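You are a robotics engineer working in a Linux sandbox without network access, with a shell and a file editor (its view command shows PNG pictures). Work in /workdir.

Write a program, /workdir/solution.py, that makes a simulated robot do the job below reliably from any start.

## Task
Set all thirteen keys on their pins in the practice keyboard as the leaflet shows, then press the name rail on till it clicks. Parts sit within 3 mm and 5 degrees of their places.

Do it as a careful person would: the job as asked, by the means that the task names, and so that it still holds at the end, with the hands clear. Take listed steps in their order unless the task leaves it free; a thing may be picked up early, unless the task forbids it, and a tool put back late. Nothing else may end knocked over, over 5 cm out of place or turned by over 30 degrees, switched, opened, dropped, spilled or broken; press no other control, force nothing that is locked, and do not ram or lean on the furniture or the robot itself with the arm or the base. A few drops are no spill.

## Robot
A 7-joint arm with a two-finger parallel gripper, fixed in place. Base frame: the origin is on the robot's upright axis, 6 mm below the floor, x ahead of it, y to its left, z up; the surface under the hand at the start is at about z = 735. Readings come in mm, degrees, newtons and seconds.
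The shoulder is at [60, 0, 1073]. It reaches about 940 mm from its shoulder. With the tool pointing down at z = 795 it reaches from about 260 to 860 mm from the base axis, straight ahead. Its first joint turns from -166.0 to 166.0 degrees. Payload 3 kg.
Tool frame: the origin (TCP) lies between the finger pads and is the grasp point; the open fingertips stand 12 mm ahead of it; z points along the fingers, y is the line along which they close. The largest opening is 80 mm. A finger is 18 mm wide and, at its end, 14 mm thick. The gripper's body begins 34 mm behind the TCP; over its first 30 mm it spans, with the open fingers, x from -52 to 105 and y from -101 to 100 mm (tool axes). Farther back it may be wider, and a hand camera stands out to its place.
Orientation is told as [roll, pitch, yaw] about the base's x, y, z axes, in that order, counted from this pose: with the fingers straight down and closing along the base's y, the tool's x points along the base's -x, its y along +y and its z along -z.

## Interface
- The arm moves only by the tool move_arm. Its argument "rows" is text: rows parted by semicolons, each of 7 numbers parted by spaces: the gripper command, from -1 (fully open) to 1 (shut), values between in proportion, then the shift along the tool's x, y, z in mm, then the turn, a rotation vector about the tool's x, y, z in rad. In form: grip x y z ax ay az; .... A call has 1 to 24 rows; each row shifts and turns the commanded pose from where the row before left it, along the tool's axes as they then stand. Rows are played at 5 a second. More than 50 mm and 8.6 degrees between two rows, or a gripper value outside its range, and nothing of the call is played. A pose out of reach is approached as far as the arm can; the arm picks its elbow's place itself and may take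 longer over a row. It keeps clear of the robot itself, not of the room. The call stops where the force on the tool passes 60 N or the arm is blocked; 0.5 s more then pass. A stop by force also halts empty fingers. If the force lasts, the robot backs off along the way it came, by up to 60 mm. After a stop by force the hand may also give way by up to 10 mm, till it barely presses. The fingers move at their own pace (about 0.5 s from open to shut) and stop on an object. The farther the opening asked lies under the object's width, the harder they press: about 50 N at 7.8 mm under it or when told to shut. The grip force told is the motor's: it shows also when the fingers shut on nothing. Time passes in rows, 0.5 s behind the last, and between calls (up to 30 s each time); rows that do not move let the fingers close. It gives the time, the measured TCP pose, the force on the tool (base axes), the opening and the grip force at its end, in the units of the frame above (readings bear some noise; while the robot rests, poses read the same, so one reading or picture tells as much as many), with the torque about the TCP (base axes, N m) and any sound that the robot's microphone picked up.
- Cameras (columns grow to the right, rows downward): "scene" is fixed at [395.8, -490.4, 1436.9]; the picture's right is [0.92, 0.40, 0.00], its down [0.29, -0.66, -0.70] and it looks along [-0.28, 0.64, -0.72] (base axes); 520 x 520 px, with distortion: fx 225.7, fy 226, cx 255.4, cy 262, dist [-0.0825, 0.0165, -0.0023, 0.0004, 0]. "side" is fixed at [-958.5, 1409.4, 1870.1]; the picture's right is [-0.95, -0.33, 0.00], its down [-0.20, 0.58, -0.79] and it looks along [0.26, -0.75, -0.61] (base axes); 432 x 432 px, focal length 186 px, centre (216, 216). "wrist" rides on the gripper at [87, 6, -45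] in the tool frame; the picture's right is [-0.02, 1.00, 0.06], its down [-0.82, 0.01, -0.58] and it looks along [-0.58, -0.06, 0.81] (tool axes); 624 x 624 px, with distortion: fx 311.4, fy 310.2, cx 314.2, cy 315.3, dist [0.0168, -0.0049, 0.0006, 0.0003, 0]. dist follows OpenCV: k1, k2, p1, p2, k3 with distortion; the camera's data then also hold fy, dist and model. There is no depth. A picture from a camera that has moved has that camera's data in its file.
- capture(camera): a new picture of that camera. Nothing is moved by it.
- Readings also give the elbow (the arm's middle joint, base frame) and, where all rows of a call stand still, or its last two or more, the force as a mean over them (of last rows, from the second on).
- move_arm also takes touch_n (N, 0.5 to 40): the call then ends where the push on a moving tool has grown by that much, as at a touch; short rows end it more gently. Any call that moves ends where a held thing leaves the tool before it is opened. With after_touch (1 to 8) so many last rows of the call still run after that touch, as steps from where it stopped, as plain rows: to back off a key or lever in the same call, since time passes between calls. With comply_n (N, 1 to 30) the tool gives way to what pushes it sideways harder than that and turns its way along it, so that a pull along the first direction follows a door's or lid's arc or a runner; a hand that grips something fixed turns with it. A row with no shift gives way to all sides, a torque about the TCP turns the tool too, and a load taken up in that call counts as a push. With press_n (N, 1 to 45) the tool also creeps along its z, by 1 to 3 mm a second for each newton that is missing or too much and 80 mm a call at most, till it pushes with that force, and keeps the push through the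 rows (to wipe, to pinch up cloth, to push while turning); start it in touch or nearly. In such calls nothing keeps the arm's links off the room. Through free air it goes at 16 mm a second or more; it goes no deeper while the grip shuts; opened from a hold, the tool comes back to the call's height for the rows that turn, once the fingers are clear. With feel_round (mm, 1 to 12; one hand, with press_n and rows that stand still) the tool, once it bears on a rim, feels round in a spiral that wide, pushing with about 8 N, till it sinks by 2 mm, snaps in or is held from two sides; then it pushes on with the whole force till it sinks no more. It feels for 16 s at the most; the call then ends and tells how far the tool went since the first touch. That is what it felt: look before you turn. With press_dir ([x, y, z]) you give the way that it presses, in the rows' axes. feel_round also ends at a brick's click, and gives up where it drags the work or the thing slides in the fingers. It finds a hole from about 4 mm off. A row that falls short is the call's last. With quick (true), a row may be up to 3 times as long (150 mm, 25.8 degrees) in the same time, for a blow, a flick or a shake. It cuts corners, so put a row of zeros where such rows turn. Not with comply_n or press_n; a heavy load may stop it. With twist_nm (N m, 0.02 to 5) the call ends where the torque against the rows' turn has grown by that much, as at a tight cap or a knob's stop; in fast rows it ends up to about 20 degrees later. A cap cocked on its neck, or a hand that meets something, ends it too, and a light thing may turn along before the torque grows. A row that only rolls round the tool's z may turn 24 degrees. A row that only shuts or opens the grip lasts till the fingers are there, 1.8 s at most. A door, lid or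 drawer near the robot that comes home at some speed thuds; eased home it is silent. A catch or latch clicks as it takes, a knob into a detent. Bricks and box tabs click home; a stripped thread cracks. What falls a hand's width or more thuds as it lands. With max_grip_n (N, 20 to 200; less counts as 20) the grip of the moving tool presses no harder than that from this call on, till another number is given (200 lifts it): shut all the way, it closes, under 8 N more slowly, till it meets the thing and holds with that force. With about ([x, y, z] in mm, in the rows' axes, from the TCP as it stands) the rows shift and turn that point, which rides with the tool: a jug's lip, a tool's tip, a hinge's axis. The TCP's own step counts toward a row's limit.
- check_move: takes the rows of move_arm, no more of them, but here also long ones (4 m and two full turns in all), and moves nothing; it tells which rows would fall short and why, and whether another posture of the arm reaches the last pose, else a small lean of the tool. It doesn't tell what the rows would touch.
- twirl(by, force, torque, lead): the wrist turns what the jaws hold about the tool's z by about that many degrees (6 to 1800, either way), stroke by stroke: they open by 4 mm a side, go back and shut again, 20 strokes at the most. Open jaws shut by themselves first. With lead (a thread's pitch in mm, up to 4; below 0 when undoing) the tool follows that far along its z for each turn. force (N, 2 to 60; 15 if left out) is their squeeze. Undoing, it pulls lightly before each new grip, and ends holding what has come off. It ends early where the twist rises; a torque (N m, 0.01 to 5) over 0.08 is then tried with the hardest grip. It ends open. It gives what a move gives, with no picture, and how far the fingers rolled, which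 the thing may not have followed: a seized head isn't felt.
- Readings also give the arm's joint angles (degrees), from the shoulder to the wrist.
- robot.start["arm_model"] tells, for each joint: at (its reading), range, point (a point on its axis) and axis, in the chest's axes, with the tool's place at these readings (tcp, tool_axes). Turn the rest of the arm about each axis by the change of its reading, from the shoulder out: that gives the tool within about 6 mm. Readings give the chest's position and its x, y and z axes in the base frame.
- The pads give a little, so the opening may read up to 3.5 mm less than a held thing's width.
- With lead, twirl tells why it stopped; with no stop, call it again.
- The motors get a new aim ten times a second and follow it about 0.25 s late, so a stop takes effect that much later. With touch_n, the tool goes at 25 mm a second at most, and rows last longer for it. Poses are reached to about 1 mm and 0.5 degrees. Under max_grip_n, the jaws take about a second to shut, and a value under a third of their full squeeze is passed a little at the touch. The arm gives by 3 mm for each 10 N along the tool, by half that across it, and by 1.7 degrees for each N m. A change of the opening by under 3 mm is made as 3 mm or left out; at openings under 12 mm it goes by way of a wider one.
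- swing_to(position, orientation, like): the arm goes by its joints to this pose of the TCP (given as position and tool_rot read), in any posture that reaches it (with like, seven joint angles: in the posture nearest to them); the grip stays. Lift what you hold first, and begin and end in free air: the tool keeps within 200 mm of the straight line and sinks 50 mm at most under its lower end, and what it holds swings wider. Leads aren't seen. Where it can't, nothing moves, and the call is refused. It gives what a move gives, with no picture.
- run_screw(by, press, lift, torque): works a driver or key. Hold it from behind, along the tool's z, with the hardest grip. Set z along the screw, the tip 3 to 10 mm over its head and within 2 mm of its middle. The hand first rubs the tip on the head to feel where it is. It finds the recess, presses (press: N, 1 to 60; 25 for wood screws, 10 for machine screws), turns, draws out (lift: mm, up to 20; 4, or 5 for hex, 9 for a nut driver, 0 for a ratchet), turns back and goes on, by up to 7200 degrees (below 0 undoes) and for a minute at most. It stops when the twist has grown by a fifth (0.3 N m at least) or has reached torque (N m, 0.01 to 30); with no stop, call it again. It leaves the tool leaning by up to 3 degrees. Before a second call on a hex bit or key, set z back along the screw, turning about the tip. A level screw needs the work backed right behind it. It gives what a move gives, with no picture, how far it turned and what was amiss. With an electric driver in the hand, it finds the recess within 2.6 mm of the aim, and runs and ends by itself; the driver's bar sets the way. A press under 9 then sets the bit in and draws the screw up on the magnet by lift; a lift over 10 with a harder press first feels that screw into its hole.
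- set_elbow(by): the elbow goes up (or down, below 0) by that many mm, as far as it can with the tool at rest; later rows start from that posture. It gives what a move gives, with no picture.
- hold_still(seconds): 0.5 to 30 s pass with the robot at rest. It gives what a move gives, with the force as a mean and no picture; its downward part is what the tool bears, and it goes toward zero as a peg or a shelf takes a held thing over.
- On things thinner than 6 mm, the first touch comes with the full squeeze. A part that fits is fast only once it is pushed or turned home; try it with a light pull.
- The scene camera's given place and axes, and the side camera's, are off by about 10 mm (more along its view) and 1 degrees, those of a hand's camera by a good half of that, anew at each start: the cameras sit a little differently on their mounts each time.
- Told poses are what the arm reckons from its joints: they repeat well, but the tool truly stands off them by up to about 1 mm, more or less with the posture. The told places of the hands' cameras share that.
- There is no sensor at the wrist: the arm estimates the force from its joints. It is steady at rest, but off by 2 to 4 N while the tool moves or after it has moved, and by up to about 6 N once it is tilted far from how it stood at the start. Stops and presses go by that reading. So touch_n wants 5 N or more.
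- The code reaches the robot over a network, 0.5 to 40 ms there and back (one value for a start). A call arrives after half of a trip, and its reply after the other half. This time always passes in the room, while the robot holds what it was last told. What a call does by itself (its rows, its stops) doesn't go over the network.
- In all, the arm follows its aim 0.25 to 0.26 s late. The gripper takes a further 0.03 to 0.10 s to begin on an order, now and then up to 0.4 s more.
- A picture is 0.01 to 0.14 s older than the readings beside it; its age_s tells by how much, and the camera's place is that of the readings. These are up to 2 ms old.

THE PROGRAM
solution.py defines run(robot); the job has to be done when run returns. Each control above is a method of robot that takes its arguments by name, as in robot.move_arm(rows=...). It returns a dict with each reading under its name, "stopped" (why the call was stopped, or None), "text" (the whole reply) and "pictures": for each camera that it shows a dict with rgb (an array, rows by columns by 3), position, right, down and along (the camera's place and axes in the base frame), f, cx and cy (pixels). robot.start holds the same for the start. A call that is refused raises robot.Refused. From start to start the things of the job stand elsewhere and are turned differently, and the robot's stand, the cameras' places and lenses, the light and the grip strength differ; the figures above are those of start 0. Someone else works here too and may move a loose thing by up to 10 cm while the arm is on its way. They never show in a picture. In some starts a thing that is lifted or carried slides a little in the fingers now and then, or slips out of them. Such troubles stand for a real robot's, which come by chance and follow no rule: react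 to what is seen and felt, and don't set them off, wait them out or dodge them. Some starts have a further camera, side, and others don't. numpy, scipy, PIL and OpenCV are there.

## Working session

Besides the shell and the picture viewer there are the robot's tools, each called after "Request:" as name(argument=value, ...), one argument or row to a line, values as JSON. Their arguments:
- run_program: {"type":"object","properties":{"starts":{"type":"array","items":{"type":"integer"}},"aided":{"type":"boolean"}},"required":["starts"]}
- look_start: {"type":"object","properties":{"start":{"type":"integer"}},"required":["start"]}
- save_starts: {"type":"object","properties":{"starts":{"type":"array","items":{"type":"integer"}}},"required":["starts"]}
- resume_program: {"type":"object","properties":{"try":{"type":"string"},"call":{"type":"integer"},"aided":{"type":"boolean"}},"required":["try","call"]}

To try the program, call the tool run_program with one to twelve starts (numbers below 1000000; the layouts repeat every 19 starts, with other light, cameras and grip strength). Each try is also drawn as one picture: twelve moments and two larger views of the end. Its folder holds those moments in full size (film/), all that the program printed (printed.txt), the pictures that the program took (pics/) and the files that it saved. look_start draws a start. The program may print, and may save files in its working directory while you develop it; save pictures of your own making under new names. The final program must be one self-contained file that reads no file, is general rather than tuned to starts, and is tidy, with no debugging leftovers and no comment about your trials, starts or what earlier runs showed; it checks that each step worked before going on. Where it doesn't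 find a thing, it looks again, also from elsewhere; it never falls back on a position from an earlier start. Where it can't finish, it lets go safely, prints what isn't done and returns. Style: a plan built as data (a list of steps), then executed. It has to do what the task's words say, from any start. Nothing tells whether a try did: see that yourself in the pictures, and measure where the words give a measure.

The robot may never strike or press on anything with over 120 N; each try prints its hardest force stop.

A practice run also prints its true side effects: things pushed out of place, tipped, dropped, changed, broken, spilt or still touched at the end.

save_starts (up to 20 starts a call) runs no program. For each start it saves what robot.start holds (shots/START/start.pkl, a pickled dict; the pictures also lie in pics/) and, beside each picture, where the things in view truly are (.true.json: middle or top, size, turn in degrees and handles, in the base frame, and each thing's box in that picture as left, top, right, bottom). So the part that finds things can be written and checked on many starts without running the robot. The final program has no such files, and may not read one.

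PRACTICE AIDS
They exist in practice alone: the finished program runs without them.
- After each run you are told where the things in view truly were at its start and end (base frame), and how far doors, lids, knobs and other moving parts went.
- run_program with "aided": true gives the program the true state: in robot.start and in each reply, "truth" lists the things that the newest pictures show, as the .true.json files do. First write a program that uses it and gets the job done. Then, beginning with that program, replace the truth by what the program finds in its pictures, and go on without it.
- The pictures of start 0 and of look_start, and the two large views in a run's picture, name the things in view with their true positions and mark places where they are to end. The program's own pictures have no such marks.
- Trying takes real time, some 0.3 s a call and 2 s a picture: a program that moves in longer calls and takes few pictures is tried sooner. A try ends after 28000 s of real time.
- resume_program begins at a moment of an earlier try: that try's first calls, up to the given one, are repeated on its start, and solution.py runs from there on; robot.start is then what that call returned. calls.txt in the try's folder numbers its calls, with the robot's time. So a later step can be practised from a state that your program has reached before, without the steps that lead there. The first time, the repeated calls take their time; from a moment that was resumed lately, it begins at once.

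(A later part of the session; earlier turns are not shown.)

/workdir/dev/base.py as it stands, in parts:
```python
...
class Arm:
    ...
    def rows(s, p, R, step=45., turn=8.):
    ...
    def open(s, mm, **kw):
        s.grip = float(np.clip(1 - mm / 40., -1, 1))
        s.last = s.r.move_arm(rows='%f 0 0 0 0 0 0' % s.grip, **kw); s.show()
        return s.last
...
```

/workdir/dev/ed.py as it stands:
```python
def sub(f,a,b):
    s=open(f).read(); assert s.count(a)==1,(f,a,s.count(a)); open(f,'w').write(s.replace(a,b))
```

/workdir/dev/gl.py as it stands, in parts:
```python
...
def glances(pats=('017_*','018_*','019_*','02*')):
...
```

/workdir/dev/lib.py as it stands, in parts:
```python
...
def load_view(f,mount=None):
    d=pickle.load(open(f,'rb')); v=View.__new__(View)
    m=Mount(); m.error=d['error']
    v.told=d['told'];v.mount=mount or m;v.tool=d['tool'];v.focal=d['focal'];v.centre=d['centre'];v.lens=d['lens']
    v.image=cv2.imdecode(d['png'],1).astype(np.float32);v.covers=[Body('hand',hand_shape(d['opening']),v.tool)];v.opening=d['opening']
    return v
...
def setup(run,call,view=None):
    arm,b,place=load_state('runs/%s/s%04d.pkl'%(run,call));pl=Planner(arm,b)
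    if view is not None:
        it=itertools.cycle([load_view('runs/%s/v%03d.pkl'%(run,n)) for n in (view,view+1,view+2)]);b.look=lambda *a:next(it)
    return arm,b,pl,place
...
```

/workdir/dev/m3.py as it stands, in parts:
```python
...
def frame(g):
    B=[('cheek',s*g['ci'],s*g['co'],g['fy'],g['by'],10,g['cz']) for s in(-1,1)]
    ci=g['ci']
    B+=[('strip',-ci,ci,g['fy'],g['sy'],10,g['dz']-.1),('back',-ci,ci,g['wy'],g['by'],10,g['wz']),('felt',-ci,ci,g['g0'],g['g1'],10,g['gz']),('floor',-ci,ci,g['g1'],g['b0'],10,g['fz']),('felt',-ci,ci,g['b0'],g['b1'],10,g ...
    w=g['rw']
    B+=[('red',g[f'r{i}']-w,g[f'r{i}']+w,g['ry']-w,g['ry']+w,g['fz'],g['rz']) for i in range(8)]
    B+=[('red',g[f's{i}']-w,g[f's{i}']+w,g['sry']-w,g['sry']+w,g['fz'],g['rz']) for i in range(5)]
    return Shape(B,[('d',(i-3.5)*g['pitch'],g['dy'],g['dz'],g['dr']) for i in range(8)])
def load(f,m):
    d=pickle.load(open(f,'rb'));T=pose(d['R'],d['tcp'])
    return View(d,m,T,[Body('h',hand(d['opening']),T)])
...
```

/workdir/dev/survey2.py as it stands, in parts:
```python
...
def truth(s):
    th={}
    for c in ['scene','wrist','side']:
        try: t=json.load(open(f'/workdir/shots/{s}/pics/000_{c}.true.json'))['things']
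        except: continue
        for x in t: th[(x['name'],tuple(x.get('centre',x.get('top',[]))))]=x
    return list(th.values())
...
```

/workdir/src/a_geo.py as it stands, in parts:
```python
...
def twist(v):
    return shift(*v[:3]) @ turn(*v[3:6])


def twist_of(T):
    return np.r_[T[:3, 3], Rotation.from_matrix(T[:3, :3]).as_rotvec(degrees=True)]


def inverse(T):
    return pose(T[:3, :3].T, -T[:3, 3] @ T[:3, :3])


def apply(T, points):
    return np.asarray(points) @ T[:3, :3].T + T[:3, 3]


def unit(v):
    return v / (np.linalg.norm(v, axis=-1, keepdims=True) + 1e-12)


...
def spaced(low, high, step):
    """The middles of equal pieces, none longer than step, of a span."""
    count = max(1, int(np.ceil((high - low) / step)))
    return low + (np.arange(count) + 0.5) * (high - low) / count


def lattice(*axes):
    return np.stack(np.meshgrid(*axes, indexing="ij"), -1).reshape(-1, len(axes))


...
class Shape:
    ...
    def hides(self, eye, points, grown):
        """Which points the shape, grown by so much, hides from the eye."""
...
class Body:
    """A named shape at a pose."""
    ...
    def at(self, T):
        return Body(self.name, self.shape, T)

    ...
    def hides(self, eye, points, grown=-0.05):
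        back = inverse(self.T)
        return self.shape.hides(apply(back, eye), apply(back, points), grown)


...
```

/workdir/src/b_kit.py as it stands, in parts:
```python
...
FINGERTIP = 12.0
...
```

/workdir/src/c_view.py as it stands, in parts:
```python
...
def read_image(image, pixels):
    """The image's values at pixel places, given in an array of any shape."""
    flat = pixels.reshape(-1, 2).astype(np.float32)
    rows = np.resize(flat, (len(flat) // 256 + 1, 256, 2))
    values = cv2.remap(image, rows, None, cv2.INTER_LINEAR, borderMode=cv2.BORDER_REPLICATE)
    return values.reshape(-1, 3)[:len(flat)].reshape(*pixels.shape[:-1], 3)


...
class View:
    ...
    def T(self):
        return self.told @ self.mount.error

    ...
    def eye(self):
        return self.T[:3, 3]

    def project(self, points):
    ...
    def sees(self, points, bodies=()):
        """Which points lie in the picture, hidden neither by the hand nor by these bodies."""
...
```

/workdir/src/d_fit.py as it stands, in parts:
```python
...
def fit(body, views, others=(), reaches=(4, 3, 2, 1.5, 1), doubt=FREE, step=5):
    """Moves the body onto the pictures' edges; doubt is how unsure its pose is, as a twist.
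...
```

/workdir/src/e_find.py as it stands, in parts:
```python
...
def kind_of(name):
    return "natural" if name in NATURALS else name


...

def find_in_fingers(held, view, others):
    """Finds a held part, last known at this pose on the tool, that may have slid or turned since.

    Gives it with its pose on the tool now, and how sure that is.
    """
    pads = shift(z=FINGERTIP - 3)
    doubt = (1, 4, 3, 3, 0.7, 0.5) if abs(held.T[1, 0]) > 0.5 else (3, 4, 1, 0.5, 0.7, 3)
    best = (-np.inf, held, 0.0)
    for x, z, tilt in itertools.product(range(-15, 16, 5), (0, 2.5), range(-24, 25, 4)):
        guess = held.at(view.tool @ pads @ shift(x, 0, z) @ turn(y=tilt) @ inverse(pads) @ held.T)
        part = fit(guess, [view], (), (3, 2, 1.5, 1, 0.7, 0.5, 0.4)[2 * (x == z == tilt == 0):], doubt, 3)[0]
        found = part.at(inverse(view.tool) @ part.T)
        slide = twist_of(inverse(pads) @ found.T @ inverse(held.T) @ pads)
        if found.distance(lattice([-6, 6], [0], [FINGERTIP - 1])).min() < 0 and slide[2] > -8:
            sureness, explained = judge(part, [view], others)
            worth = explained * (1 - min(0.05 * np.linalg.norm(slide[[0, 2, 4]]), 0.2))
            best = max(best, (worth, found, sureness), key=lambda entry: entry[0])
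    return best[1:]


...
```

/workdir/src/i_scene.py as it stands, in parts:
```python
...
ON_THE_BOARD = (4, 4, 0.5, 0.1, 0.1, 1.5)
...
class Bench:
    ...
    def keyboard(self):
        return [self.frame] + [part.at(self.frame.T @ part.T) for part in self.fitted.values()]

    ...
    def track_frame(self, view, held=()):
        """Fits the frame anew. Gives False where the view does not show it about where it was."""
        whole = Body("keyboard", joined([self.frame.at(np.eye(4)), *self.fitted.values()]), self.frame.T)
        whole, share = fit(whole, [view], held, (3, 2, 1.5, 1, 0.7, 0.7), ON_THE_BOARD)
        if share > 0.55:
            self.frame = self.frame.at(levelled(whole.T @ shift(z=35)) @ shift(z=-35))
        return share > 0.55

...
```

View /workdir/v1.png

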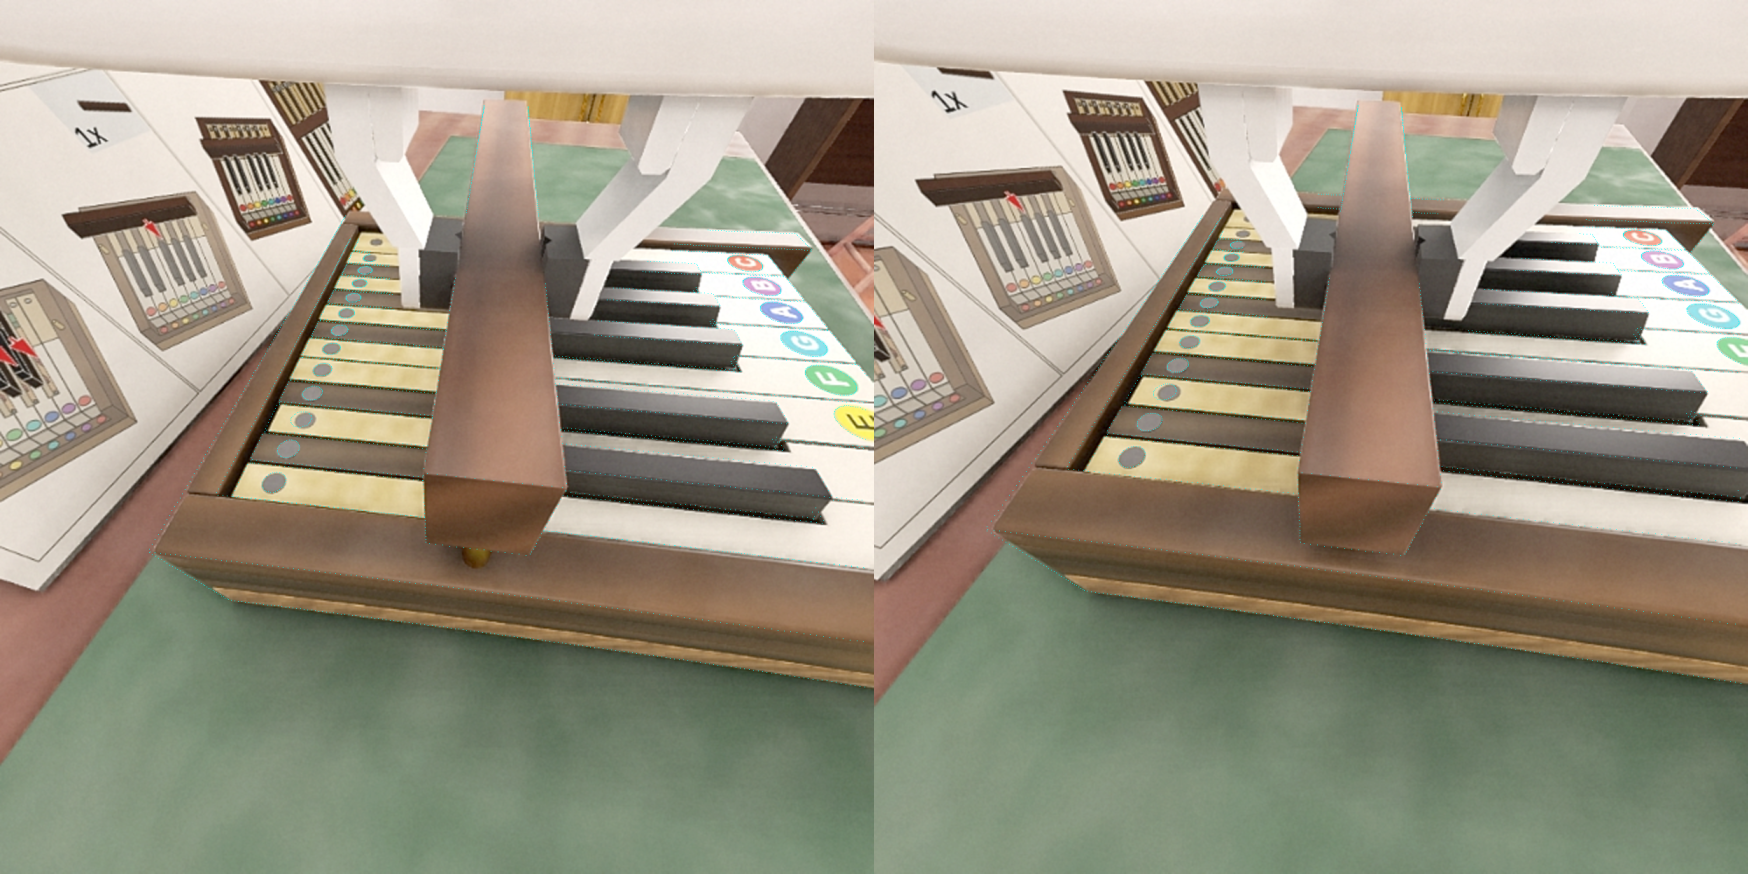

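```bash
cd /workdir && cat > /tmp/b.py <<'E'
exec(open('dev/gl.py').read())
A=collections.defaultdict(list)
for g in glances(('017_*','018_*','019_*','020_*')):
    if g['name']!='rail' or abs(g['grip'][2,2]+1)>.1 or len(g['views'])<3: continue
    arm,b,pl,place=setup(g['run'],g['call']); F0=b.frame.T.copy()
    n,t=g['views'][1],g['truth'][1]
    if not t: continue
    v=load_view('runs/%s/v%03d.pkl'%(g['run'],n))
    held=Body('rail',b.shapes['rail'],inverse(g['grip']))
    p=fit(held.at(v.tool@held.T),[v],(),(2,1.5,1,.7,.5,.4),(1, 4, 3, 3, 0.7, 0.5),3)[0]
    alone=fit(b.frame,[v],[p]+b.keyboard[1:],(3, 2, 1.5, 1, 0.7, 0.7), ON_THE_BOARD)[0]
    b.track_frame(v,[p])
    tf=np.array([x['centre'] for x in t if x['name']=='key frame'][0]); tr=np.array([x['centre'] for x in t if x['name']=='name rail'][0])
    last=pickle.load(open('runs/%s/truth.pkl'%g['run'],'rb'))[-1][2]; lf=np.array([x['centre'] for x in last if x['name']=='key frame'][0])
    R=F0[:3,:3]
    ys={k:np.mean([((np.array(x['centre'])-lf)@R)[1]/b.scale for x in last if k in x['name']]) for k in ('dot key','sharp','name rail')}
    e=lambda T:((apply(T,[0,0,35*b.scale])-tf)@R)[1]
    row=[e(F0),e(b.frame.T),e(alone.T),((p.place-tr)@R)[1],*ys.values()]
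    print(g['run'],'cam side',int(np.sign(apply(inverse(F0),v.eye)[0])),np.array(row)); A[0].append(row)
print('y err: front view, side view, side frame alone, rail | true y of naturals, sharps, rail\n',np.median(A[0],0))
E
python3 /tmp/b.py; grep -h 'inspect rail' runs/019_*/printed.txt runs/020_*/printed.txt | cut -c14-30 | tr '\n' ' '
```

```text
017_start24 cam side 1 [ 0.53  0.73  0.18  0.2   3.39 29.54 43.43]
017_start26 cam side 1 [-0.06  0.29  0.21  0.76  4.51 30.18 43.69]
017_start29 cam side -1 [-0.18  0.35 -0.76  0.18  4.72 30.37 44.06]
017_start4 cam side -1 [ 0.15  0.35  0.55  0.08  3.33 28.91 43.98]
019_start0 cam side 1 [ 1.03  0.97  0.75  0.03  4.67 30.57 43.95]
019_start25 cam side 1 [-0.6   0.14 -0.4   0.26  4.74 30.47 43.59]
019_start27 cam side -1 [-0.53 -0.49 -0.89 -0.2   4.54 30.04 43.96]
019_start30 cam side 1 [-0.    0.06  0.5   0.01  4.29 29.86 44.36]
019_start32 cam side 1 [-0.35 -0.02  0.61 -0.76  4.79 30.36 44.65]
019_start33 cam side -1 [ 0.17  0.52 -0.5   0.59  4.92 30.52 44.22]
019_start34 cam side -1 [ 0.76  1.25  0.26  0.39  4.59 30.59 43.76]
019_start37 cam side -1 [ 0.47  0.67  0.5  -0.17  4.42 30.31 43.84]
020_start35 cam side 1 [-0.2   0.14 -0.66 -0.65  4.24 30.44 43.68]
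020_start39 cam side 1 [ 0.67  1.29  1.18  0.9   4.35 29.99 43.46]
020_start40 cam side -1 [ 0.48  0.99  0.01 -0.36  4.43 30.94 43.2 ]
020_start40 cam side -1 [ 1.34  1.21  0.2  -0.56  4.43 30.9  43.2 ]
020_start40 cam side -1 [ 1.4   1.1   0.25 -0.01  4.43 30.9  43.2 ]
020_start41 cam side 1 [-0.19 -0.04 -0.38  0.75  4.43 29.34 43.49]
020_start42 cam side -1 [-0.92 -0.6  -1.47 -1.32  4.2  29.68 43.86]
020_start47 cam side 1 [-1.23 -0.65 -0.71 -0.87  4.81 30.92 44.09]
020_start55 cam side -1 [-0.01  0.36 -0.24  0.03  4.79 30.51 44.34]
y err: front view, side view, side frame alone, rail | true y of naturals, sharps, rail
 [-0.    0.35  0.18  0.03  4.43 30.37 43.84]
[-0.68 -0.58  1.4 [-0.55 -0.58  0.4 [ 0.64  0.62  1.4 [-0.53 -0.16  0.2 [-0.67 -0.1   1.5 [-0.62 -0.24  0.2 [-0.82 -0.16  1.8 [-0.68 -0.1   0.5 [-0.33  0.    1.4 [-0.54 -0.04  0.1 [-0.72  0.04  1.2 [-0.16 -0.01  0.2 [-0.49 -0.34  1.3 [-0.31 -0.18  0.2 [-0.91 -0.44  1.6 [-0.49 -0.14  0.3 [ 0.63 -0.11  1.6 [-0.73  0.06  0.1 [ 0.71  0.41  1.4 [-0.45  0.08  0.4 [-0.27 -0.03  1.6 [-0.07 -0.05  0.3 [-0.9   0.16  1.4 [-0.44 -0.11  0.0 [-1.12 -0.1   1.4 [-0.81 -0.11  0.0 [ 1.01 -0.2   1.4 [-0.72 -0.13  0.0 [-0.54  0.07  1.2 [-0.36 -0.22  0.2 
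```

```bash
cd /workdir && python3 - <<'E'
import pickle,numpy as np
np.set_printoptions(suppress=True,precision=1,linewidth=170)
R=pickle.load(open('/tmp/R.pkl','rb')); print(len(R))
N=lambda e:np.linalg.norm(e*[1,1,1,.4])
f=lambda r:'%s %s v%d sp%.2f s0 %.2f s %.2f e %d/%d k %.2f %.2f errf %.1f err0 %.1f err %.1f d0 %.1f'%(r['run'].replace('_start','.'),r['name'],r['n'],r['sp'],r['s0'],r['s'],r['e0'],r['e'],*r['k'],N(r['errf']),N(r['err0']),N(r['err']),np.linalg.norm(r['d0']))
print('WRONG'); [print(f(r)) for r in R if N(r['err'])>3]
print('SLID'); [print(f(r)) for r in R if N(r['err'])<=3 and N(r['errf'])>3 and np.isfinite(r['sp'])]
print('first, slid',[('%.2f/%.2f %.1f'%(r['s0'],r['s'],r['e']/max(r['e0'],1))) for r in R if N(r['err'])<=3 and N(r['err0'])>3 and not np.isfinite(r['sp'])])
print('LOW'); [print(f(r)) for r in R if N(r['err'])<=3 and r['s']<.42]
k=np.array([np.sqrt(np.prod(r['k'])) for r in R if N(r['errf'])<=3 and np.isfinite(r['sp'])]); print(len(k),np.round(np.percentile(k,[0,1,2,5,10,50])*100))
E
```

```text
1202
WRONG
017.21 sharp v277 sp0.55 s0 0.44 s 0.47 e 42/53 k 0.57 0.42 errf 1.2 err0 0.9 err 6.9 d0 1.8
017.4 G v53 spnan s0 0.46 s 0.32 e 77/32 k nan nan errf 1.5 err0 0.3 err 10.1 d0 1.5
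017.4 sharp v136 sp0.59 s0 0.60 s 0.61 e 72/72 k 0.84 0.82 errf 1.2 err0 3.6 err 3.3 d0 2.9
017.4 sharp v137 sp0.61 s0 0.60 s 0.60 e 72/72 k 0.95 0.84 errf 3.0 err0 3.5 err 3.3 d0 0.7
017.4 sharp v138 sp0.60 s0 0.60 s 0.60 e 72/72 k 0.93 0.81 errf 3.1 err0 3.5 err 3.3 d0 0.5
019.0 sharp v176 spnan s0 0.47 s 0.74 e 59/144 k nan nan errf 12.4 err0 11.3 err 4.2 d0 3.9
019.27 E v45 sp0.60 s0 0.59 s 0.57 e 90/86 k 0.68 0.86 errf 2.9 err0 0.4 err 4.5 d0 2.9
019.27 E v50 sp0.60 s0 0.66 s 0.66 e 105/105 k 0.56 0.46 errf 2.3 err0 3.2 err 3.1 d0 1.7
019.27 high C v99 sp0.60 s0 0.61 s 0.60 e 120/159 k 0.90 0.91 errf 2.9 err0 3.4 err 7.8 d0 0.5
019.27 high C v100 sp0.61 s0 0.71 s 0.64 e 150/178 k 0.87 0.75 errf 3.0 err0 3.0 err 51.5 d0 1.0
019.27 high C v101 sp0.71 s0 0.70 s 0.70 e 147/147 k 0.97 0.97 errf 3.2 err0 3.1 err 3.0 d0 0.2
019.27 high C v145 spnan s0 0.51 s 0.61 e 63/99 k nan nan errf 1.8 err0 1.0 err 8.2 d0 1.1
019.30 high C v74 spnan s0 0.49 s 0.49 e 68/67 k nan nan errf 2.1 err0 3.8 err 3.4 d0 1.7
019.30 high C v75 sp0.49 s0 0.51 s 0.51 e 73/73 k 0.94 0.99 errf 3.2 err0 3.6 err 3.2 d0 0.6
019.37 sharp v88 sp0.57 s0 0.49 s 0.49 e 52/52 k 0.55 0.57 errf 5.5 err0 4.7 err 4.7 d0 1.0
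020.31 sharp v97 sp0.56 s0 0.40 s 0.42 e 40/43 k 0.45 0.52 errf 0.8 err0 3.5 err 4.8 d0 3.0
020.31 sharp v99 sp0.51 s0 0.38 s 0.38 e 38/38 k 0.64 0.86 errf 1.7 err0 3.6 err 3.6 d0 2.0
020.31 sharp v137 sp0.61 s0 0.42 s 0.56 e 39/64 k 0.40 0.50 errf 0.8 err0 1.6 err 14.2 d0 1.4
020.31 sharp v139 sp0.63 s0 0.48 s 0.60 e 51/72 k 0.41 0.55 errf 1.3 err0 3.1 err 15.9 d0 3.3
020.31 sharp v142 sp0.47 s0 0.44 s 0.58 e 45/67 k 0.49 0.30 errf 11.5 err0 8.5 err 5.1 d0 5.5
020.31 sharp v152 sp0.59 s0 0.48 s 0.54 e 45/62 k 0.51 0.48 errf 1.2 err0 0.9 err 12.9 d0 1.6
020.31 sharp v153 sp0.48 s0 0.59 s 0.59 e 65/73 k 0.52 0.77 errf 1.9 err0 1.7 err 13.5 d0 2.4
020.31 sharp v154 sp0.59 s0 0.48 s 0.55 e 47/60 k 0.65 0.49 errf 1.0 err0 3.0 err 12.8 d0 2.1
020.31 sharp v156 sp0.62 s0 0.51 s 0.58 e 49/63 k 0.64 0.40 errf 1.2 err0 2.1 err 16.5 d0 2.0
020.31 sharp v159 sp0.44 s0 0.45 s 0.48 e 41/50 k 0.88 0.78 errf 2.3 err0 1.4 err 16.6 d0 2.3
020.31 sharp v176 sp0.60 s0 0.51 s 0.57 e 48/67 k 0.48 0.57 errf 0.5 err0 2.8 err 13.7 d0 2.8
020.31 sharp v178 sp0.62 s0 0.52 s 0.59 e 54/68 k 0.47 0.44 errf 1.6 err0 1.6 err 18.5 d0 1.0
020.31 sharp v180 sp0.58 s0 0.46 s 0.47 e 47/50 k 0.65 0.42 errf 1.7 err0 3.1 err 4.2 d0 1.8
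020.31 sharp v181 sp0.46 s0 0.44 s 0.51 e 43/54 k 0.86 0.85 errf 2.7 err0 2.6 err 15.5 d0 2.0
020.31 sharp v198 sp0.58 s0 0.48 s 0.55 e 45/63 k 0.42 0.50 errf 0.8 err0 3.3 err 13.9 d0 3.4
020.31 sharp v201 sp0.44 s0 0.31 s 0.58 e 21/68 k 0.44 0.27 errf 13.0 err0 10.5 err 5.2 d0 3.6
020.31 sharp v232 sp0.58 s0 0.52 s 0.59 e 50/65 k 0.51 0.43 errf 1.1 err0 1.8 err 18.7 d0 1.9
020.31 sharp v234 sp0.62 s0 0.47 s 0.47 e 50/50 k 0.62 0.33 errf 2.1 err0 3.7 err 3.7 d0 2.8
020.31 sharp v235 sp0.47 s0 0.42 s 0.52 e 40/54 k 0.82 0.82 errf 3.4 err0 3.6 err 21.4 d0 1.3
020.35 rail v133 sp0.58 s0 0.55 s 0.55 e 64/64 k 0.62 0.66 errf 2.4 err0 3.2 err 3.2 d0 1.1
020.42 G v53 spnan s0 0.46 s 0.37 e 76/54 k nan nan errf 1.2 err0 1.3 err 3.0 d0 0.7
020.42 G v54 sp0.46 s0 0.43 s 0.34 e 67/43 k 0.84 0.96 errf 1.1 err0 1.2 err 9.9 d0 0.1
020.47 sharp v86 sp0.61 s0 0.56 s 0.55 e 80/80 k 0.64 0.60 errf 1.4 err0 3.6 err 3.4 d0 3.3
SLID
017.21 sharp v151 sp0.71 s0 0.68 s 0.68 e 100/100 k 0.40 0.23 errf 5.2 err0 0.7 err 0.7 d0 4.3
017.21 sharp v240 sp0.67 s0 0.61 s 0.61 e 81/81 k 0.44 0.08 errf 5.1 err0 0.6 err 0.7 d0 4.5
019.27 E v46 sp0.59 s0 0.46 s 0.61 e 69/99 k 0.25 0.19 errf 4.2 err0 2.0 err 0.9 d0 2.5
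019.27 E v48 sp0.59 s0 0.46 s 0.62 e 70/95 k 0.23 0.04 errf 5.4 err0 2.5 err 0.7 d0 4.3
019.37 G v59 sp0.62 s0 0.62 s 0.71 e 148/185 k 0.46 0.17 errf 4.4 err0 2.5 err 1.6 d0 1.6
020.31 sharp v140 sp0.48 s0 0.64 s 0.64 e 78/79 k 0.43 0.42 errf 4.2 err0 1.2 err 1.3 d0 2.9
020.31 sharp v155 sp0.48 s0 0.63 s 0.62 e 71/71 k 0.72 0.64 errf 3.1 err0 1.1 err 1.1 d0 2.3
020.31 sharp v177 sp0.51 s0 0.64 s 0.62 e 78/76 k 0.46 0.49 errf 3.1 err0 1.0 err 1.6 d0 3.0
020.31 sharp v179 sp0.52 s0 0.58 s 0.58 e 68/68 k 0.56 0.43 errf 3.2 err0 1.8 err 2.2 d0 1.6
020.31 sharp v199 sp0.48 s0 0.62 s 0.63 e 71/72 k 0.39 0.54 errf 3.4 err0 1.0 err 1.3 d0 3.5
020.31 sharp v233 sp0.52 s0 0.62 s 0.62 e 75/75 k 0.76 0.25 errf 4.1 err0 2.2 err 2.2 d0 1.9
020.42 G v86 sp0.66 s0 0.69 s 0.69 e 181/181 k 0.28 0.41 errf 11.7 err0 1.7 err 1.8 d0 9.1
020.42 G v88 sp0.65 s0 0.68 s 0.68 e 154/154 k 0.43 0.39 errf 8.9 err0 2.1 err 2.1 d0 6.5
first, slid ['0.61/0.61 1.0', '0.46/0.72 2.0', '0.47/0.50 1.1', '0.33/0.60 4.4', '0.42/0.61 1.8', '0.60/0.60 1.0', '0.48/0.62 1.5', '0.48/0.65 1.7', '0.40/0.72 3.4', '0.31/0.52 4.2', '0.47/0.61 1.5', '0.49/0.58 1.2', '0.60/0.75 1.4', '0.53/0.67 1.5', '0.41/0.63 2.7', '0.57/0.73 1.5']
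LOW
017.21 sharp v116 sp0.55 s0 0.42 s 0.42 e 41/41 k 0.31 0.53 errf 1.0 err0 1.3 err 1.3 d0 0.9
017.4 G v54 sp0.46 s0 0.41 s 0.37 e 70/49 k 0.87 0.74 errf 0.2 err0 0.2 err 2.2 d0 0.1
018.21 sharp v54 sp0.55 s0 0.42 s 0.42 e 40/40 k 0.52 0.55 errf 0.5 err0 1.3 err 1.3 d0 1.1
019.31 D v32 spnan s0 0.41 s 0.41 e 59/61 k nan nan errf 0.7 err0 1.6 err 1.6 d0 1.1
020.42 sharp v146 sp0.51 s0 0.41 s 0.41 e 41/41 k 0.53 0.54 errf 1.1 err0 1.7 err 1.7 d0 1.3
020.42 sharp v158 sp0.48 s0 0.41 s 0.41 e 42/42 k 0.48 0.48 errf 1.1 err0 1.7 err 1.7 d0 1.6
808 [35. 47. 51. 60. 67. 85.]
```

```bash
cd /workdir && python3 - <<'E'
exec(open('dev/ed.py').read())
sub('src/e_find.py','''def find_in_fingers(''','''def likeness_in_fingers(held, before, now):
    """Up to 1, how well the marks along the middle of a held part keep their places in two pictures."""
    size = now.image.shape[1::-1]
    rays = now.rays(lattice(np.arange(0, size[0], 4), np.arange(size[1])))
    inner = held.at(now.tool @ held.T).hides(now.eye, now.eye + 400 * rays, grown=-1.5)
    inner[inner] = now.sees(now.eye + 400 * rays[inner])
    marks = [cv2.Sobel(cv2.GaussianBlur(np.log(view.image + 25), None, 2, sigmaY=1.5), -1, 0, 1)
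             for view in (before, now)]
    first, second = (unit(mark[:, ::4][inner.reshape(-1, size[1]).T].ravel()) for mark in marks)
    return float(first @ second)


def find_in_fingers(''')
sub('src/e_find.py',"lattice([-6, 6], [0], [FINGERTIP - 1])","lattice([-6, 6], [0], [3, FINGERTIP - 1])")
E
cat > /tmp/a.py <<'E'
exec(open('dev/gl.py').read())
from multiprocessing import Pool
cv2.setNumThreads(1)
R={(r['run'],r['n']):r for r in pickle.load(open('/tmp/R.pkl','rb'))}
N=lambda e:np.nan_to_num(np.linalg.norm(e*[1,1,1,.4]))
def one(g):
    if (g['run'],g['views'][0]) not in R: return []
    arm,b,pl,place=setup(g['run'],g['call'])
    held=Body(g['name'],b.shapes[g['name']],inverse(g['grip'])); prev=None; rows=[]
    for i,n in enumerate(g['views']):
        r=R[g['run'],n]; v=load_view('runs/%s/v%03d.pkl'%(g['run'],n)); r['i']=i; r['nv']=len(g['views'])
        r['like']=likeness_in_fingers(held,prev,v) if prev else np.nan; rows.append(r)
        use0=N(r['err0'])+1<N(r['err']); T=held.T@twist(r['d0'])@(np.eye(4) if use0 else twist(r['d']))
        r['move']=twist_of(inverse(held.T)@T)
        if r['s0' if use0 else 's']>.3: held=held.at(T); prev=v
    return rows
t=time.time()
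with Pool(2) as P: Q=sum(P.map(one,glances(),1),[])
pickle.dump(Q,open('/tmp/Q.pkl','wb')); print(time.time()-t)
for kind in ('sharp','natural','rail'):
    q=[r for r in Q if kind_of(r['name'])==kind]
    print(kind,np.histogram([r['like'] for r in q if r['i']],np.arange(-.2,1.01,.1))[0])
    for i in range(3):
        e=np.array([r['err'] for r in q if r['i']==i and r['nv']==3 and 0<N(r['err'])<3]); print('  ',i,len(e),e.mean(0),e.std(0))
print('; '.join('%s %s v%d L%.2f ef%.1f'%(r['run'].replace('_start','.')[1:],r['name'],r['n'],r['like'],N(r['errf'])) for r in Q if r['name']!='rail' and (r['like']<.6 or (r['i'] and N(r['errf'])>4))))
E
OMP_NUM_THREADS=1 python3 /tmp/a.py
```

```text
31.76238179206848
sharp [  0   0   5  29  44  43  19   5   9   3  14 133]
   0 107 [ 0.05 -0.08  0.27  0.25] [0.53 0.59 0.63 0.63]
   1 108 [0.06 0.06 0.09 0.32] [0.52 0.49 0.62 0.65]
   2 106 [ 0.07 -0.07 -0.02  0.09] [0.56 0.67 0.73 0.7 ]
natural [  0   1   0   0   0   1   1   2   2   2   5 409]
   0 165 [0.08 0.48 0.03 0.05] [0.53 0.45 0.54 0.81]
   1 165 [0.05 0.45 0.07 0.36] [0.52 0.44 0.53 0.65]
   2 165 [0.07 0.48 0.07 0.26] [0.51 0.49 0.56 0.7 ]
rail [ 0  0  0  0  0  0  0  0  1  4  4 91]
   0 16 [ 0.03  0.08  0.65 -0.02] [0.47 0.62 0.62 0.79]
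   1 15 [-0.13  0.14  0.66  0.19] [0.59 0.74 0.68 0.92]
   2 16 [-0.08  0.17  0.63 -0.24] [0.44 0.63 0.74 0.66]
17.21 sharp v88 L0.11 ef0.5; 17.21 sharp v95 L0.23 ef0.6; 17.21 sharp v102 L0.16 ef0.9; 17.21 sharp v116 L0.18 ef1.0; 17.21 sharp v151 L0.19 ef5.2; 17.21 sharp v174 L0.50 ef1.0; 17.21 sharp v187 L0.47 ef1.4; 17.21 sharp v200 L0.41 ef1.5; 17.21 sharp v213 L0.43 ef1.4; 17.21 sharp v226 L0.45 ef1.4; 17.21 sharp v239 L0.46 ef1.2; 17.21 sharp v240 L0.34 ef5.1; 17.21 sharp v252 L0.49 ef1.4; 17.21 sharp v277 L0.02 ef1.2; 17.21 sharp v278 L0.06 ef1.5; 17.21 sharp v279 L0.03 ef2.1; 17.24 sharp v94 L0.19 ef1.1; 17.24 sharp v101 L0.27 ef1.4; 17.24 sharp v108 L0.13 ef0.5; 17.24 sharp v115 L0.25 ef1.2; 17.24 sharp v122 L0.11 ef1.2; 17.26 sharp v87 L0.26 ef1.0; 17.26 sharp v94 L0.25 ef1.0; 17.26 sharp v101 L0.33 ef0.9; 17.26 sharp v108 L0.33 ef0.9; 17.26 sharp v115 L0.35 ef0.8; 17.29 sharp v81 L0.32 ef1.0; 17.29 sharp v88 L0.22 ef0.9; 17.29 sharp v104 L0.11 ef1.1; 17.29 sharp v111 L0.31 ef0.8; 17.29 sharp v118 L0.43 ef0.6; 17.4 sharp v108 L0.23 ef0.8; 17.4 sharp v115 L0.28 ef1.0; 17.4 sharp v122 L0.39 ef0.7; 17.4 sharp v129 L0.16 ef0.8; 18.21 sharp v6 L-0.72 ef1.0; 18.21 sharp v19 L-0.68 ef1.1; 18.21 sharp v54 L0.19 ef0.5; 18.21 sharp v55 L0.12 ef1.9; 18.21 sharp v66 L0.21 ef1.0; 19.0 sharp v150 L0.39 ef0.7; 19.0 sharp v157 L0.30 ef0.9; 19.0 sharp v164 L0.29 ef1.0; 19.0 sharp v171 L0.21 ef0.6; 19.25 sharp v90 L0.29 ef0.4; 19.25 sharp v97 L0.16 ef0.4; 19.25 sharp v104 L0.27 ef0.9; 19.25 sharp v111 L0.08 ef1.8; 19.25 sharp v125 L0.39 ef1.7; 19.25 sharp v126 L0.34 ef2.0; 19.25 sharp v127 L0.16 ef1.5; 19.27 E v46 L0.60 ef4.2; 19.27 E v48 L0.51 ef5.4; 19.27 sharp v176 L0.45 ef1.2; 19.27 sharp v183 L0.42 ef0.8; 19.27 sharp v190 L0.29 ef1.1; 19.27 sharp v197 L0.38 ef0.4; 19.30 high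 C v143 L0.56 ef0.3; 19.30 sharp v162 L0.23 ef0.7; 19.30 sharp v169 L0.23 ef0.8; 19.30 sharp v176 L0.22 ef1.0; 19.30 sharp v183 L0.27 ef0.8; 19.30 sharp v190 L0.22 ef0.2; 19.32 sharp v81 L0.32 ef0.6; 19.32 sharp v88 L0.35 ef0.9; 19.32 sharp v95 L0.38 ef0.6; 19.32 sharp v102 L0.31 ef0.4; 19.33 sharp v153 L0.31 ef0.3; 19.33 sharp v160 L0.13 ef0.5; 19.33 sharp v167 L0.41 ef0.5; 19.33 sharp v168 L0.41 ef1.3; 19.33 sharp v169 L0.50 ef0.8; 19.33 sharp v170 L0.49 ef1.8; 19.33 sharp v173 L0.54 ef1.3; 19.33 sharp v174 L0.51 ef0.7; 19.33 sharp v177 L0.34 ef0.7; 19.33 sharp v186 L0.25 ef0.3; 19.33 sharp v193 L0.22 ef0.5; 19.34 sharp v142 L0.23 ef1.2; 19.34 sharp v149 L0.24 ef0.7; 19.34 sharp v156 L0.10 ef0.8; 19.34 sharp v163 L0.29 ef0.7; 19.34 sharp v170 L0.17 ef1.1; 19.37 G v59 L-0.07 ef4.4; 19.37 sharp v88 L0.28 ef5.5; 19.37 sharp v95 L0.31 ef1.5; 19.37 sharp v102 L0.27 ef1.6; 19.37 sharp v109 L0.17 ef1.4; 19.37 sharp v123 L0.10 ef2.0; 20.31 sharp v90 L0.38 ef0.4; 20.31 sharp v97 L0.39 ef0.8; 20.31 sharp v98 L0.42 ef3.0; 20.31 sharp v109 L0.29 ef0.8; 20.31 sharp v116 L0.41 ef0.8; 20.31 sharp v137 L0.56 ef0.8; 20.31 sharp v138 L0.49 ef2.2; 20.31 sharp v139 L0.34 ef1.3; 20.31 sharp v140 L0.54 ef4.2; 20.31 sharp v142 L0.09 ef11.5; 20.31 sharp v152 L0.27 ef1.2; 20.31 sharp v153 L0.15 ef1.9; 20.31 sharp v154 L0.21 ef1.0; 20.31 sharp v155 L0.31 ef3.1; 20.31 sharp v156 L0.32 ef1.2; 20.31 sharp v157 L0.35 ef1.9; 20.31 sharp v176 L0.37 ef0.5; 20.31 sharp v177 L0.34 ef3.1; 20.31 sharp v178 L0.27 ef1.6; 20.31 sharp v179 L0.32 ef3.2; 20.31 sharp v198 L0.31 ef0.8; 20.31 sharp v199 L0.30 ef3.4; 20.31 sharp v201 L0.32 ef13.0; 20.31 sharp v232 L0.40 ef1.1; 20.31 sharp v233 L0.24 ef4.1; 20.35 sharp v81 L0.28 ef0.8; 20.35 sharp v88 L0.25 ef1.0; 20.35 sharp v95 L0.13 ef1.6; 20.35 sharp v102 L0.26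 ef1.3; 20.35 sharp v109 L0.21 ef1.2; 20.39 sharp v80 L0.10 ef1.0; 20.39 sharp v87 L0.30 ef1.0; 20.39 sharp v94 L0.31 ef1.5; 20.39 sharp v101 L0.39 ef1.0; 20.40 sharp v82 L0.30 ef0.8; 20.40 sharp v89 L0.20 ef0.7; 20.40 sharp v96 L0.28 ef0.8; 20.40 sharp v103 L0.19 ef1.3; 20.40 sharp v119 L0.17 ef1.5; 20.41 sharp v90 L0.39 ef0.9; 20.41 sharp v97 L0.23 ef1.6; 20.41 sharp v104 L0.39 ef1.7; 20.41 sharp v111 L0.30 ef0.6; 20.41 sharp v117 L0.44 ef1.6; 20.42 G v86 L0.37 ef11.7; 20.42 G v88 L0.45 ef8.9; 20.42 sharp v125 L0.39 ef1.2; 20.42 sharp v132 L0.40 ef2.0; 20.42 sharp v139 L0.32 ef0.9; 20.42 sharp v146 L0.37 ef1.1; 20.42 sharp v147 L0.37 ef2.1; 20.42 sharp v158 L0.40 ef1.1; 20.42 sharp v159 L0.43 ef2.8; 20.42 sharp v170 L0.30 ef1.3; 20.47 sharp v86 L0.30 ef1.4; 20.47 sharp v93 L0.19 ef1.2; 20.47 sharp v100 L0.17 ef1.5; 20.47 sharp v107 L0.17 ef1.4; 20.47 sharp v114 L0.21 ef0.8; 20.55 sharp v91 L0.30 ef0.7; 20.55 sharp v98 L0.18 ef0.8; 20.55 sharp v105 L0.20 ef0.7; 20.55 sharp v112 L0.34 ef0.4; 20.55 sharp v119 L0.19 ef0.6
```

```bash
cd /workdir && python3 - <<'E'
s=open('src/e_find.py').read()
a=s.index('def likeness_in_fingers'); b=s.index('def find_in_fingers(')
s=s[:a]+'''def likeness_in_fingers(held, before, now):
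    """Up to 1, how well the marks on the top of a held part keep their places in two pictures."""
    shape, part = held.shape, held.at(now.tool @ held.T)
    points = np.concatenate([lattice(spaced(low[0] + 2, high[0] - 2, 2), spaced(low[1], high[1], 0.25), [high[2]])
                             for low, high in zip(shape.low, shape.high)])
    points = apply(part.T, points[np.abs(points[:, 1]) < shape.most[1] - 2.5])
    pixels = now.project(points[now.sees(points, [part])])
    first, second = (read_image(cv2.Sobel(cv2.GaussianBlur(np.log(view.image + 25), None, 1.5), -1, 0, 1), pixels)
                     for view in (before, now))
    return np.sum(first * second) / max(np.linalg.norm(first) * np.linalg.norm(second), FLOOR)


'''+s[b:]
open('src/e_find.py','w').write(s)
s=open('/tmp/a.py').read()
s=s.replace("r['like']=likeness_in_fingers(held,prev,v) if prev else np.nan;","globals()['FLOOR']=1e-6; r['like']=likeness_in_fingers(held,prev,v) if prev and held.T[2,2]<-.6 else np.nan; globals()['FLOOR']=1e4; r['en']=1e4*likeness_in_fingers(held,v,v) if held.T[2,2]<-.6 else np.nan;")
s=s[:s.index('    for i in range(3)')]+'''    print('energy',np.nanpercentile([r['en'] for r in q],[0,2,10,50,90,100]))
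print('; '.join('%s %s v%d L%.2f ef%.1f'%(r['run'].replace('_start','.')[1:],r['name'],r['n'],r['like'],N(r['errf'])) for r in Q if r['name']!='rail' and (r['like']<.6 or (r['i'] and N(r['errf'])>4)))[:1500])
'''
open('/tmp/a.py','w').write(s)
E
OMP_NUM_THREADS=1 python3 /tmp/a.py 2>&1 | tail -12
```

```text
25.21914052963257
sharp [ 4  4 10  5  5  7 13 16 36 48 64 63]
energy [  29.32   35.06   46.49   77.46  213.71 2043.35]
natural [  0   0   1   1   0   2   1   2   0   2  33 360]
energy [  36.07  218.23  452.55  862.96 1314.87 6186.14]
rail [ 0  0  1  1  1  0  0  0  4  6 16 60]
energy [ 12.88  15.99  18.89  58.58  96.97 611.88]
17.21 sharp v87 L0.57 ef1.2; 17.21 sharp v94 L0.04 ef0.8; 17.21 sharp v102 L0.25 ef0.9; 17.21 sharp v151 Lnan ef5.2; 17.21 sharp v240 Lnan ef5.1; 17.21 sharp v276 L0.60 ef2.8; 17.21 sharp v279 L0.24 ef2.1; 17.24 sharp v93 L0.39 ef0.8; 17.24 sharp v100 L0.58 ef1.1; 17.24 sharp v107 L0.38 ef1.0; 17.24 sharp v114 L0.60 ef0.9; 17.24 sharp v115 L0.41 ef1.2; 17.24 sharp v121 L-0.21 ef1.3; 17.24 sharp v122 L-0.33 ef1.2; 17.29 sharp v87 L-0.19 ef0.6; 17.29 sharp v88 L0.19 ef0.9; 17.29 sharp v104 L0.47 ef1.1; 17.29 sharp v110 L0.17 ef0.8; 17.29 sharp v111 L0.46 ef0.8; 17.4 sharp v115 L0.57 ef1.0; 17.4 sharp v129 L0.49 ef0.8; 17.4 sharp v136 L-0.58 ef1.2; 17.4 sharp v137 L-0.44 ef3.0; 17.4 sharp v138 L-0.57 ef3.1; 18.21 sharp v53 L0.43 ef1.1; 18.21 sharp v65 L0.42 ef1.0; 19.0 sharp v164 L0.32 ef1.0; 19.25 sharp v89 L0.36 ef0.6; 19.25 sharp v90 L0.41 ef0.4; 19.25 sharp v97 L0.01 ef0.4; 19.25 sharp v103 L0.08 ef0.6; 19.25 sharp v104 L-0.15 ef0.9; 19.25 sharp v111 L-0.80 ef1.8; 19.27 E v46 L0.19 ef4.2; 19.27 E v48 L0.34 ef5.4; 19.27 E v50 L0.52 ef2.3; 19.27 B v88 L0.59 ef2.0; 19.30 sharp v169 L-0.05 ef0.8; 19.30 sharp v176 L-0.07 ef1.0; 19.30 sharp v182 L0.15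 ef0.6; 19.32 sharp v87 L0.53 ef1.0; 19.32 sharp v94 L0.60 ef0.7; 19.32 sharp v95 L0.51 ef0.6; 19.32 sharp v109 L-0.26 ef1.3; 19.33 sharp v152 L0.55 ef1.5; 19.33 sharp v159 L0.23 ef0.5; 19.33 sharp v160 L0.35 ef0.5; 19.37 G v59 L0.06 ef4.4; 19.37 sharp v88 L0.11 ef5.5; 19.37 sharp v102 L0.31 ef1.6; 19.37 sharp v108 L0.05 ef1.8; 19.37 
```

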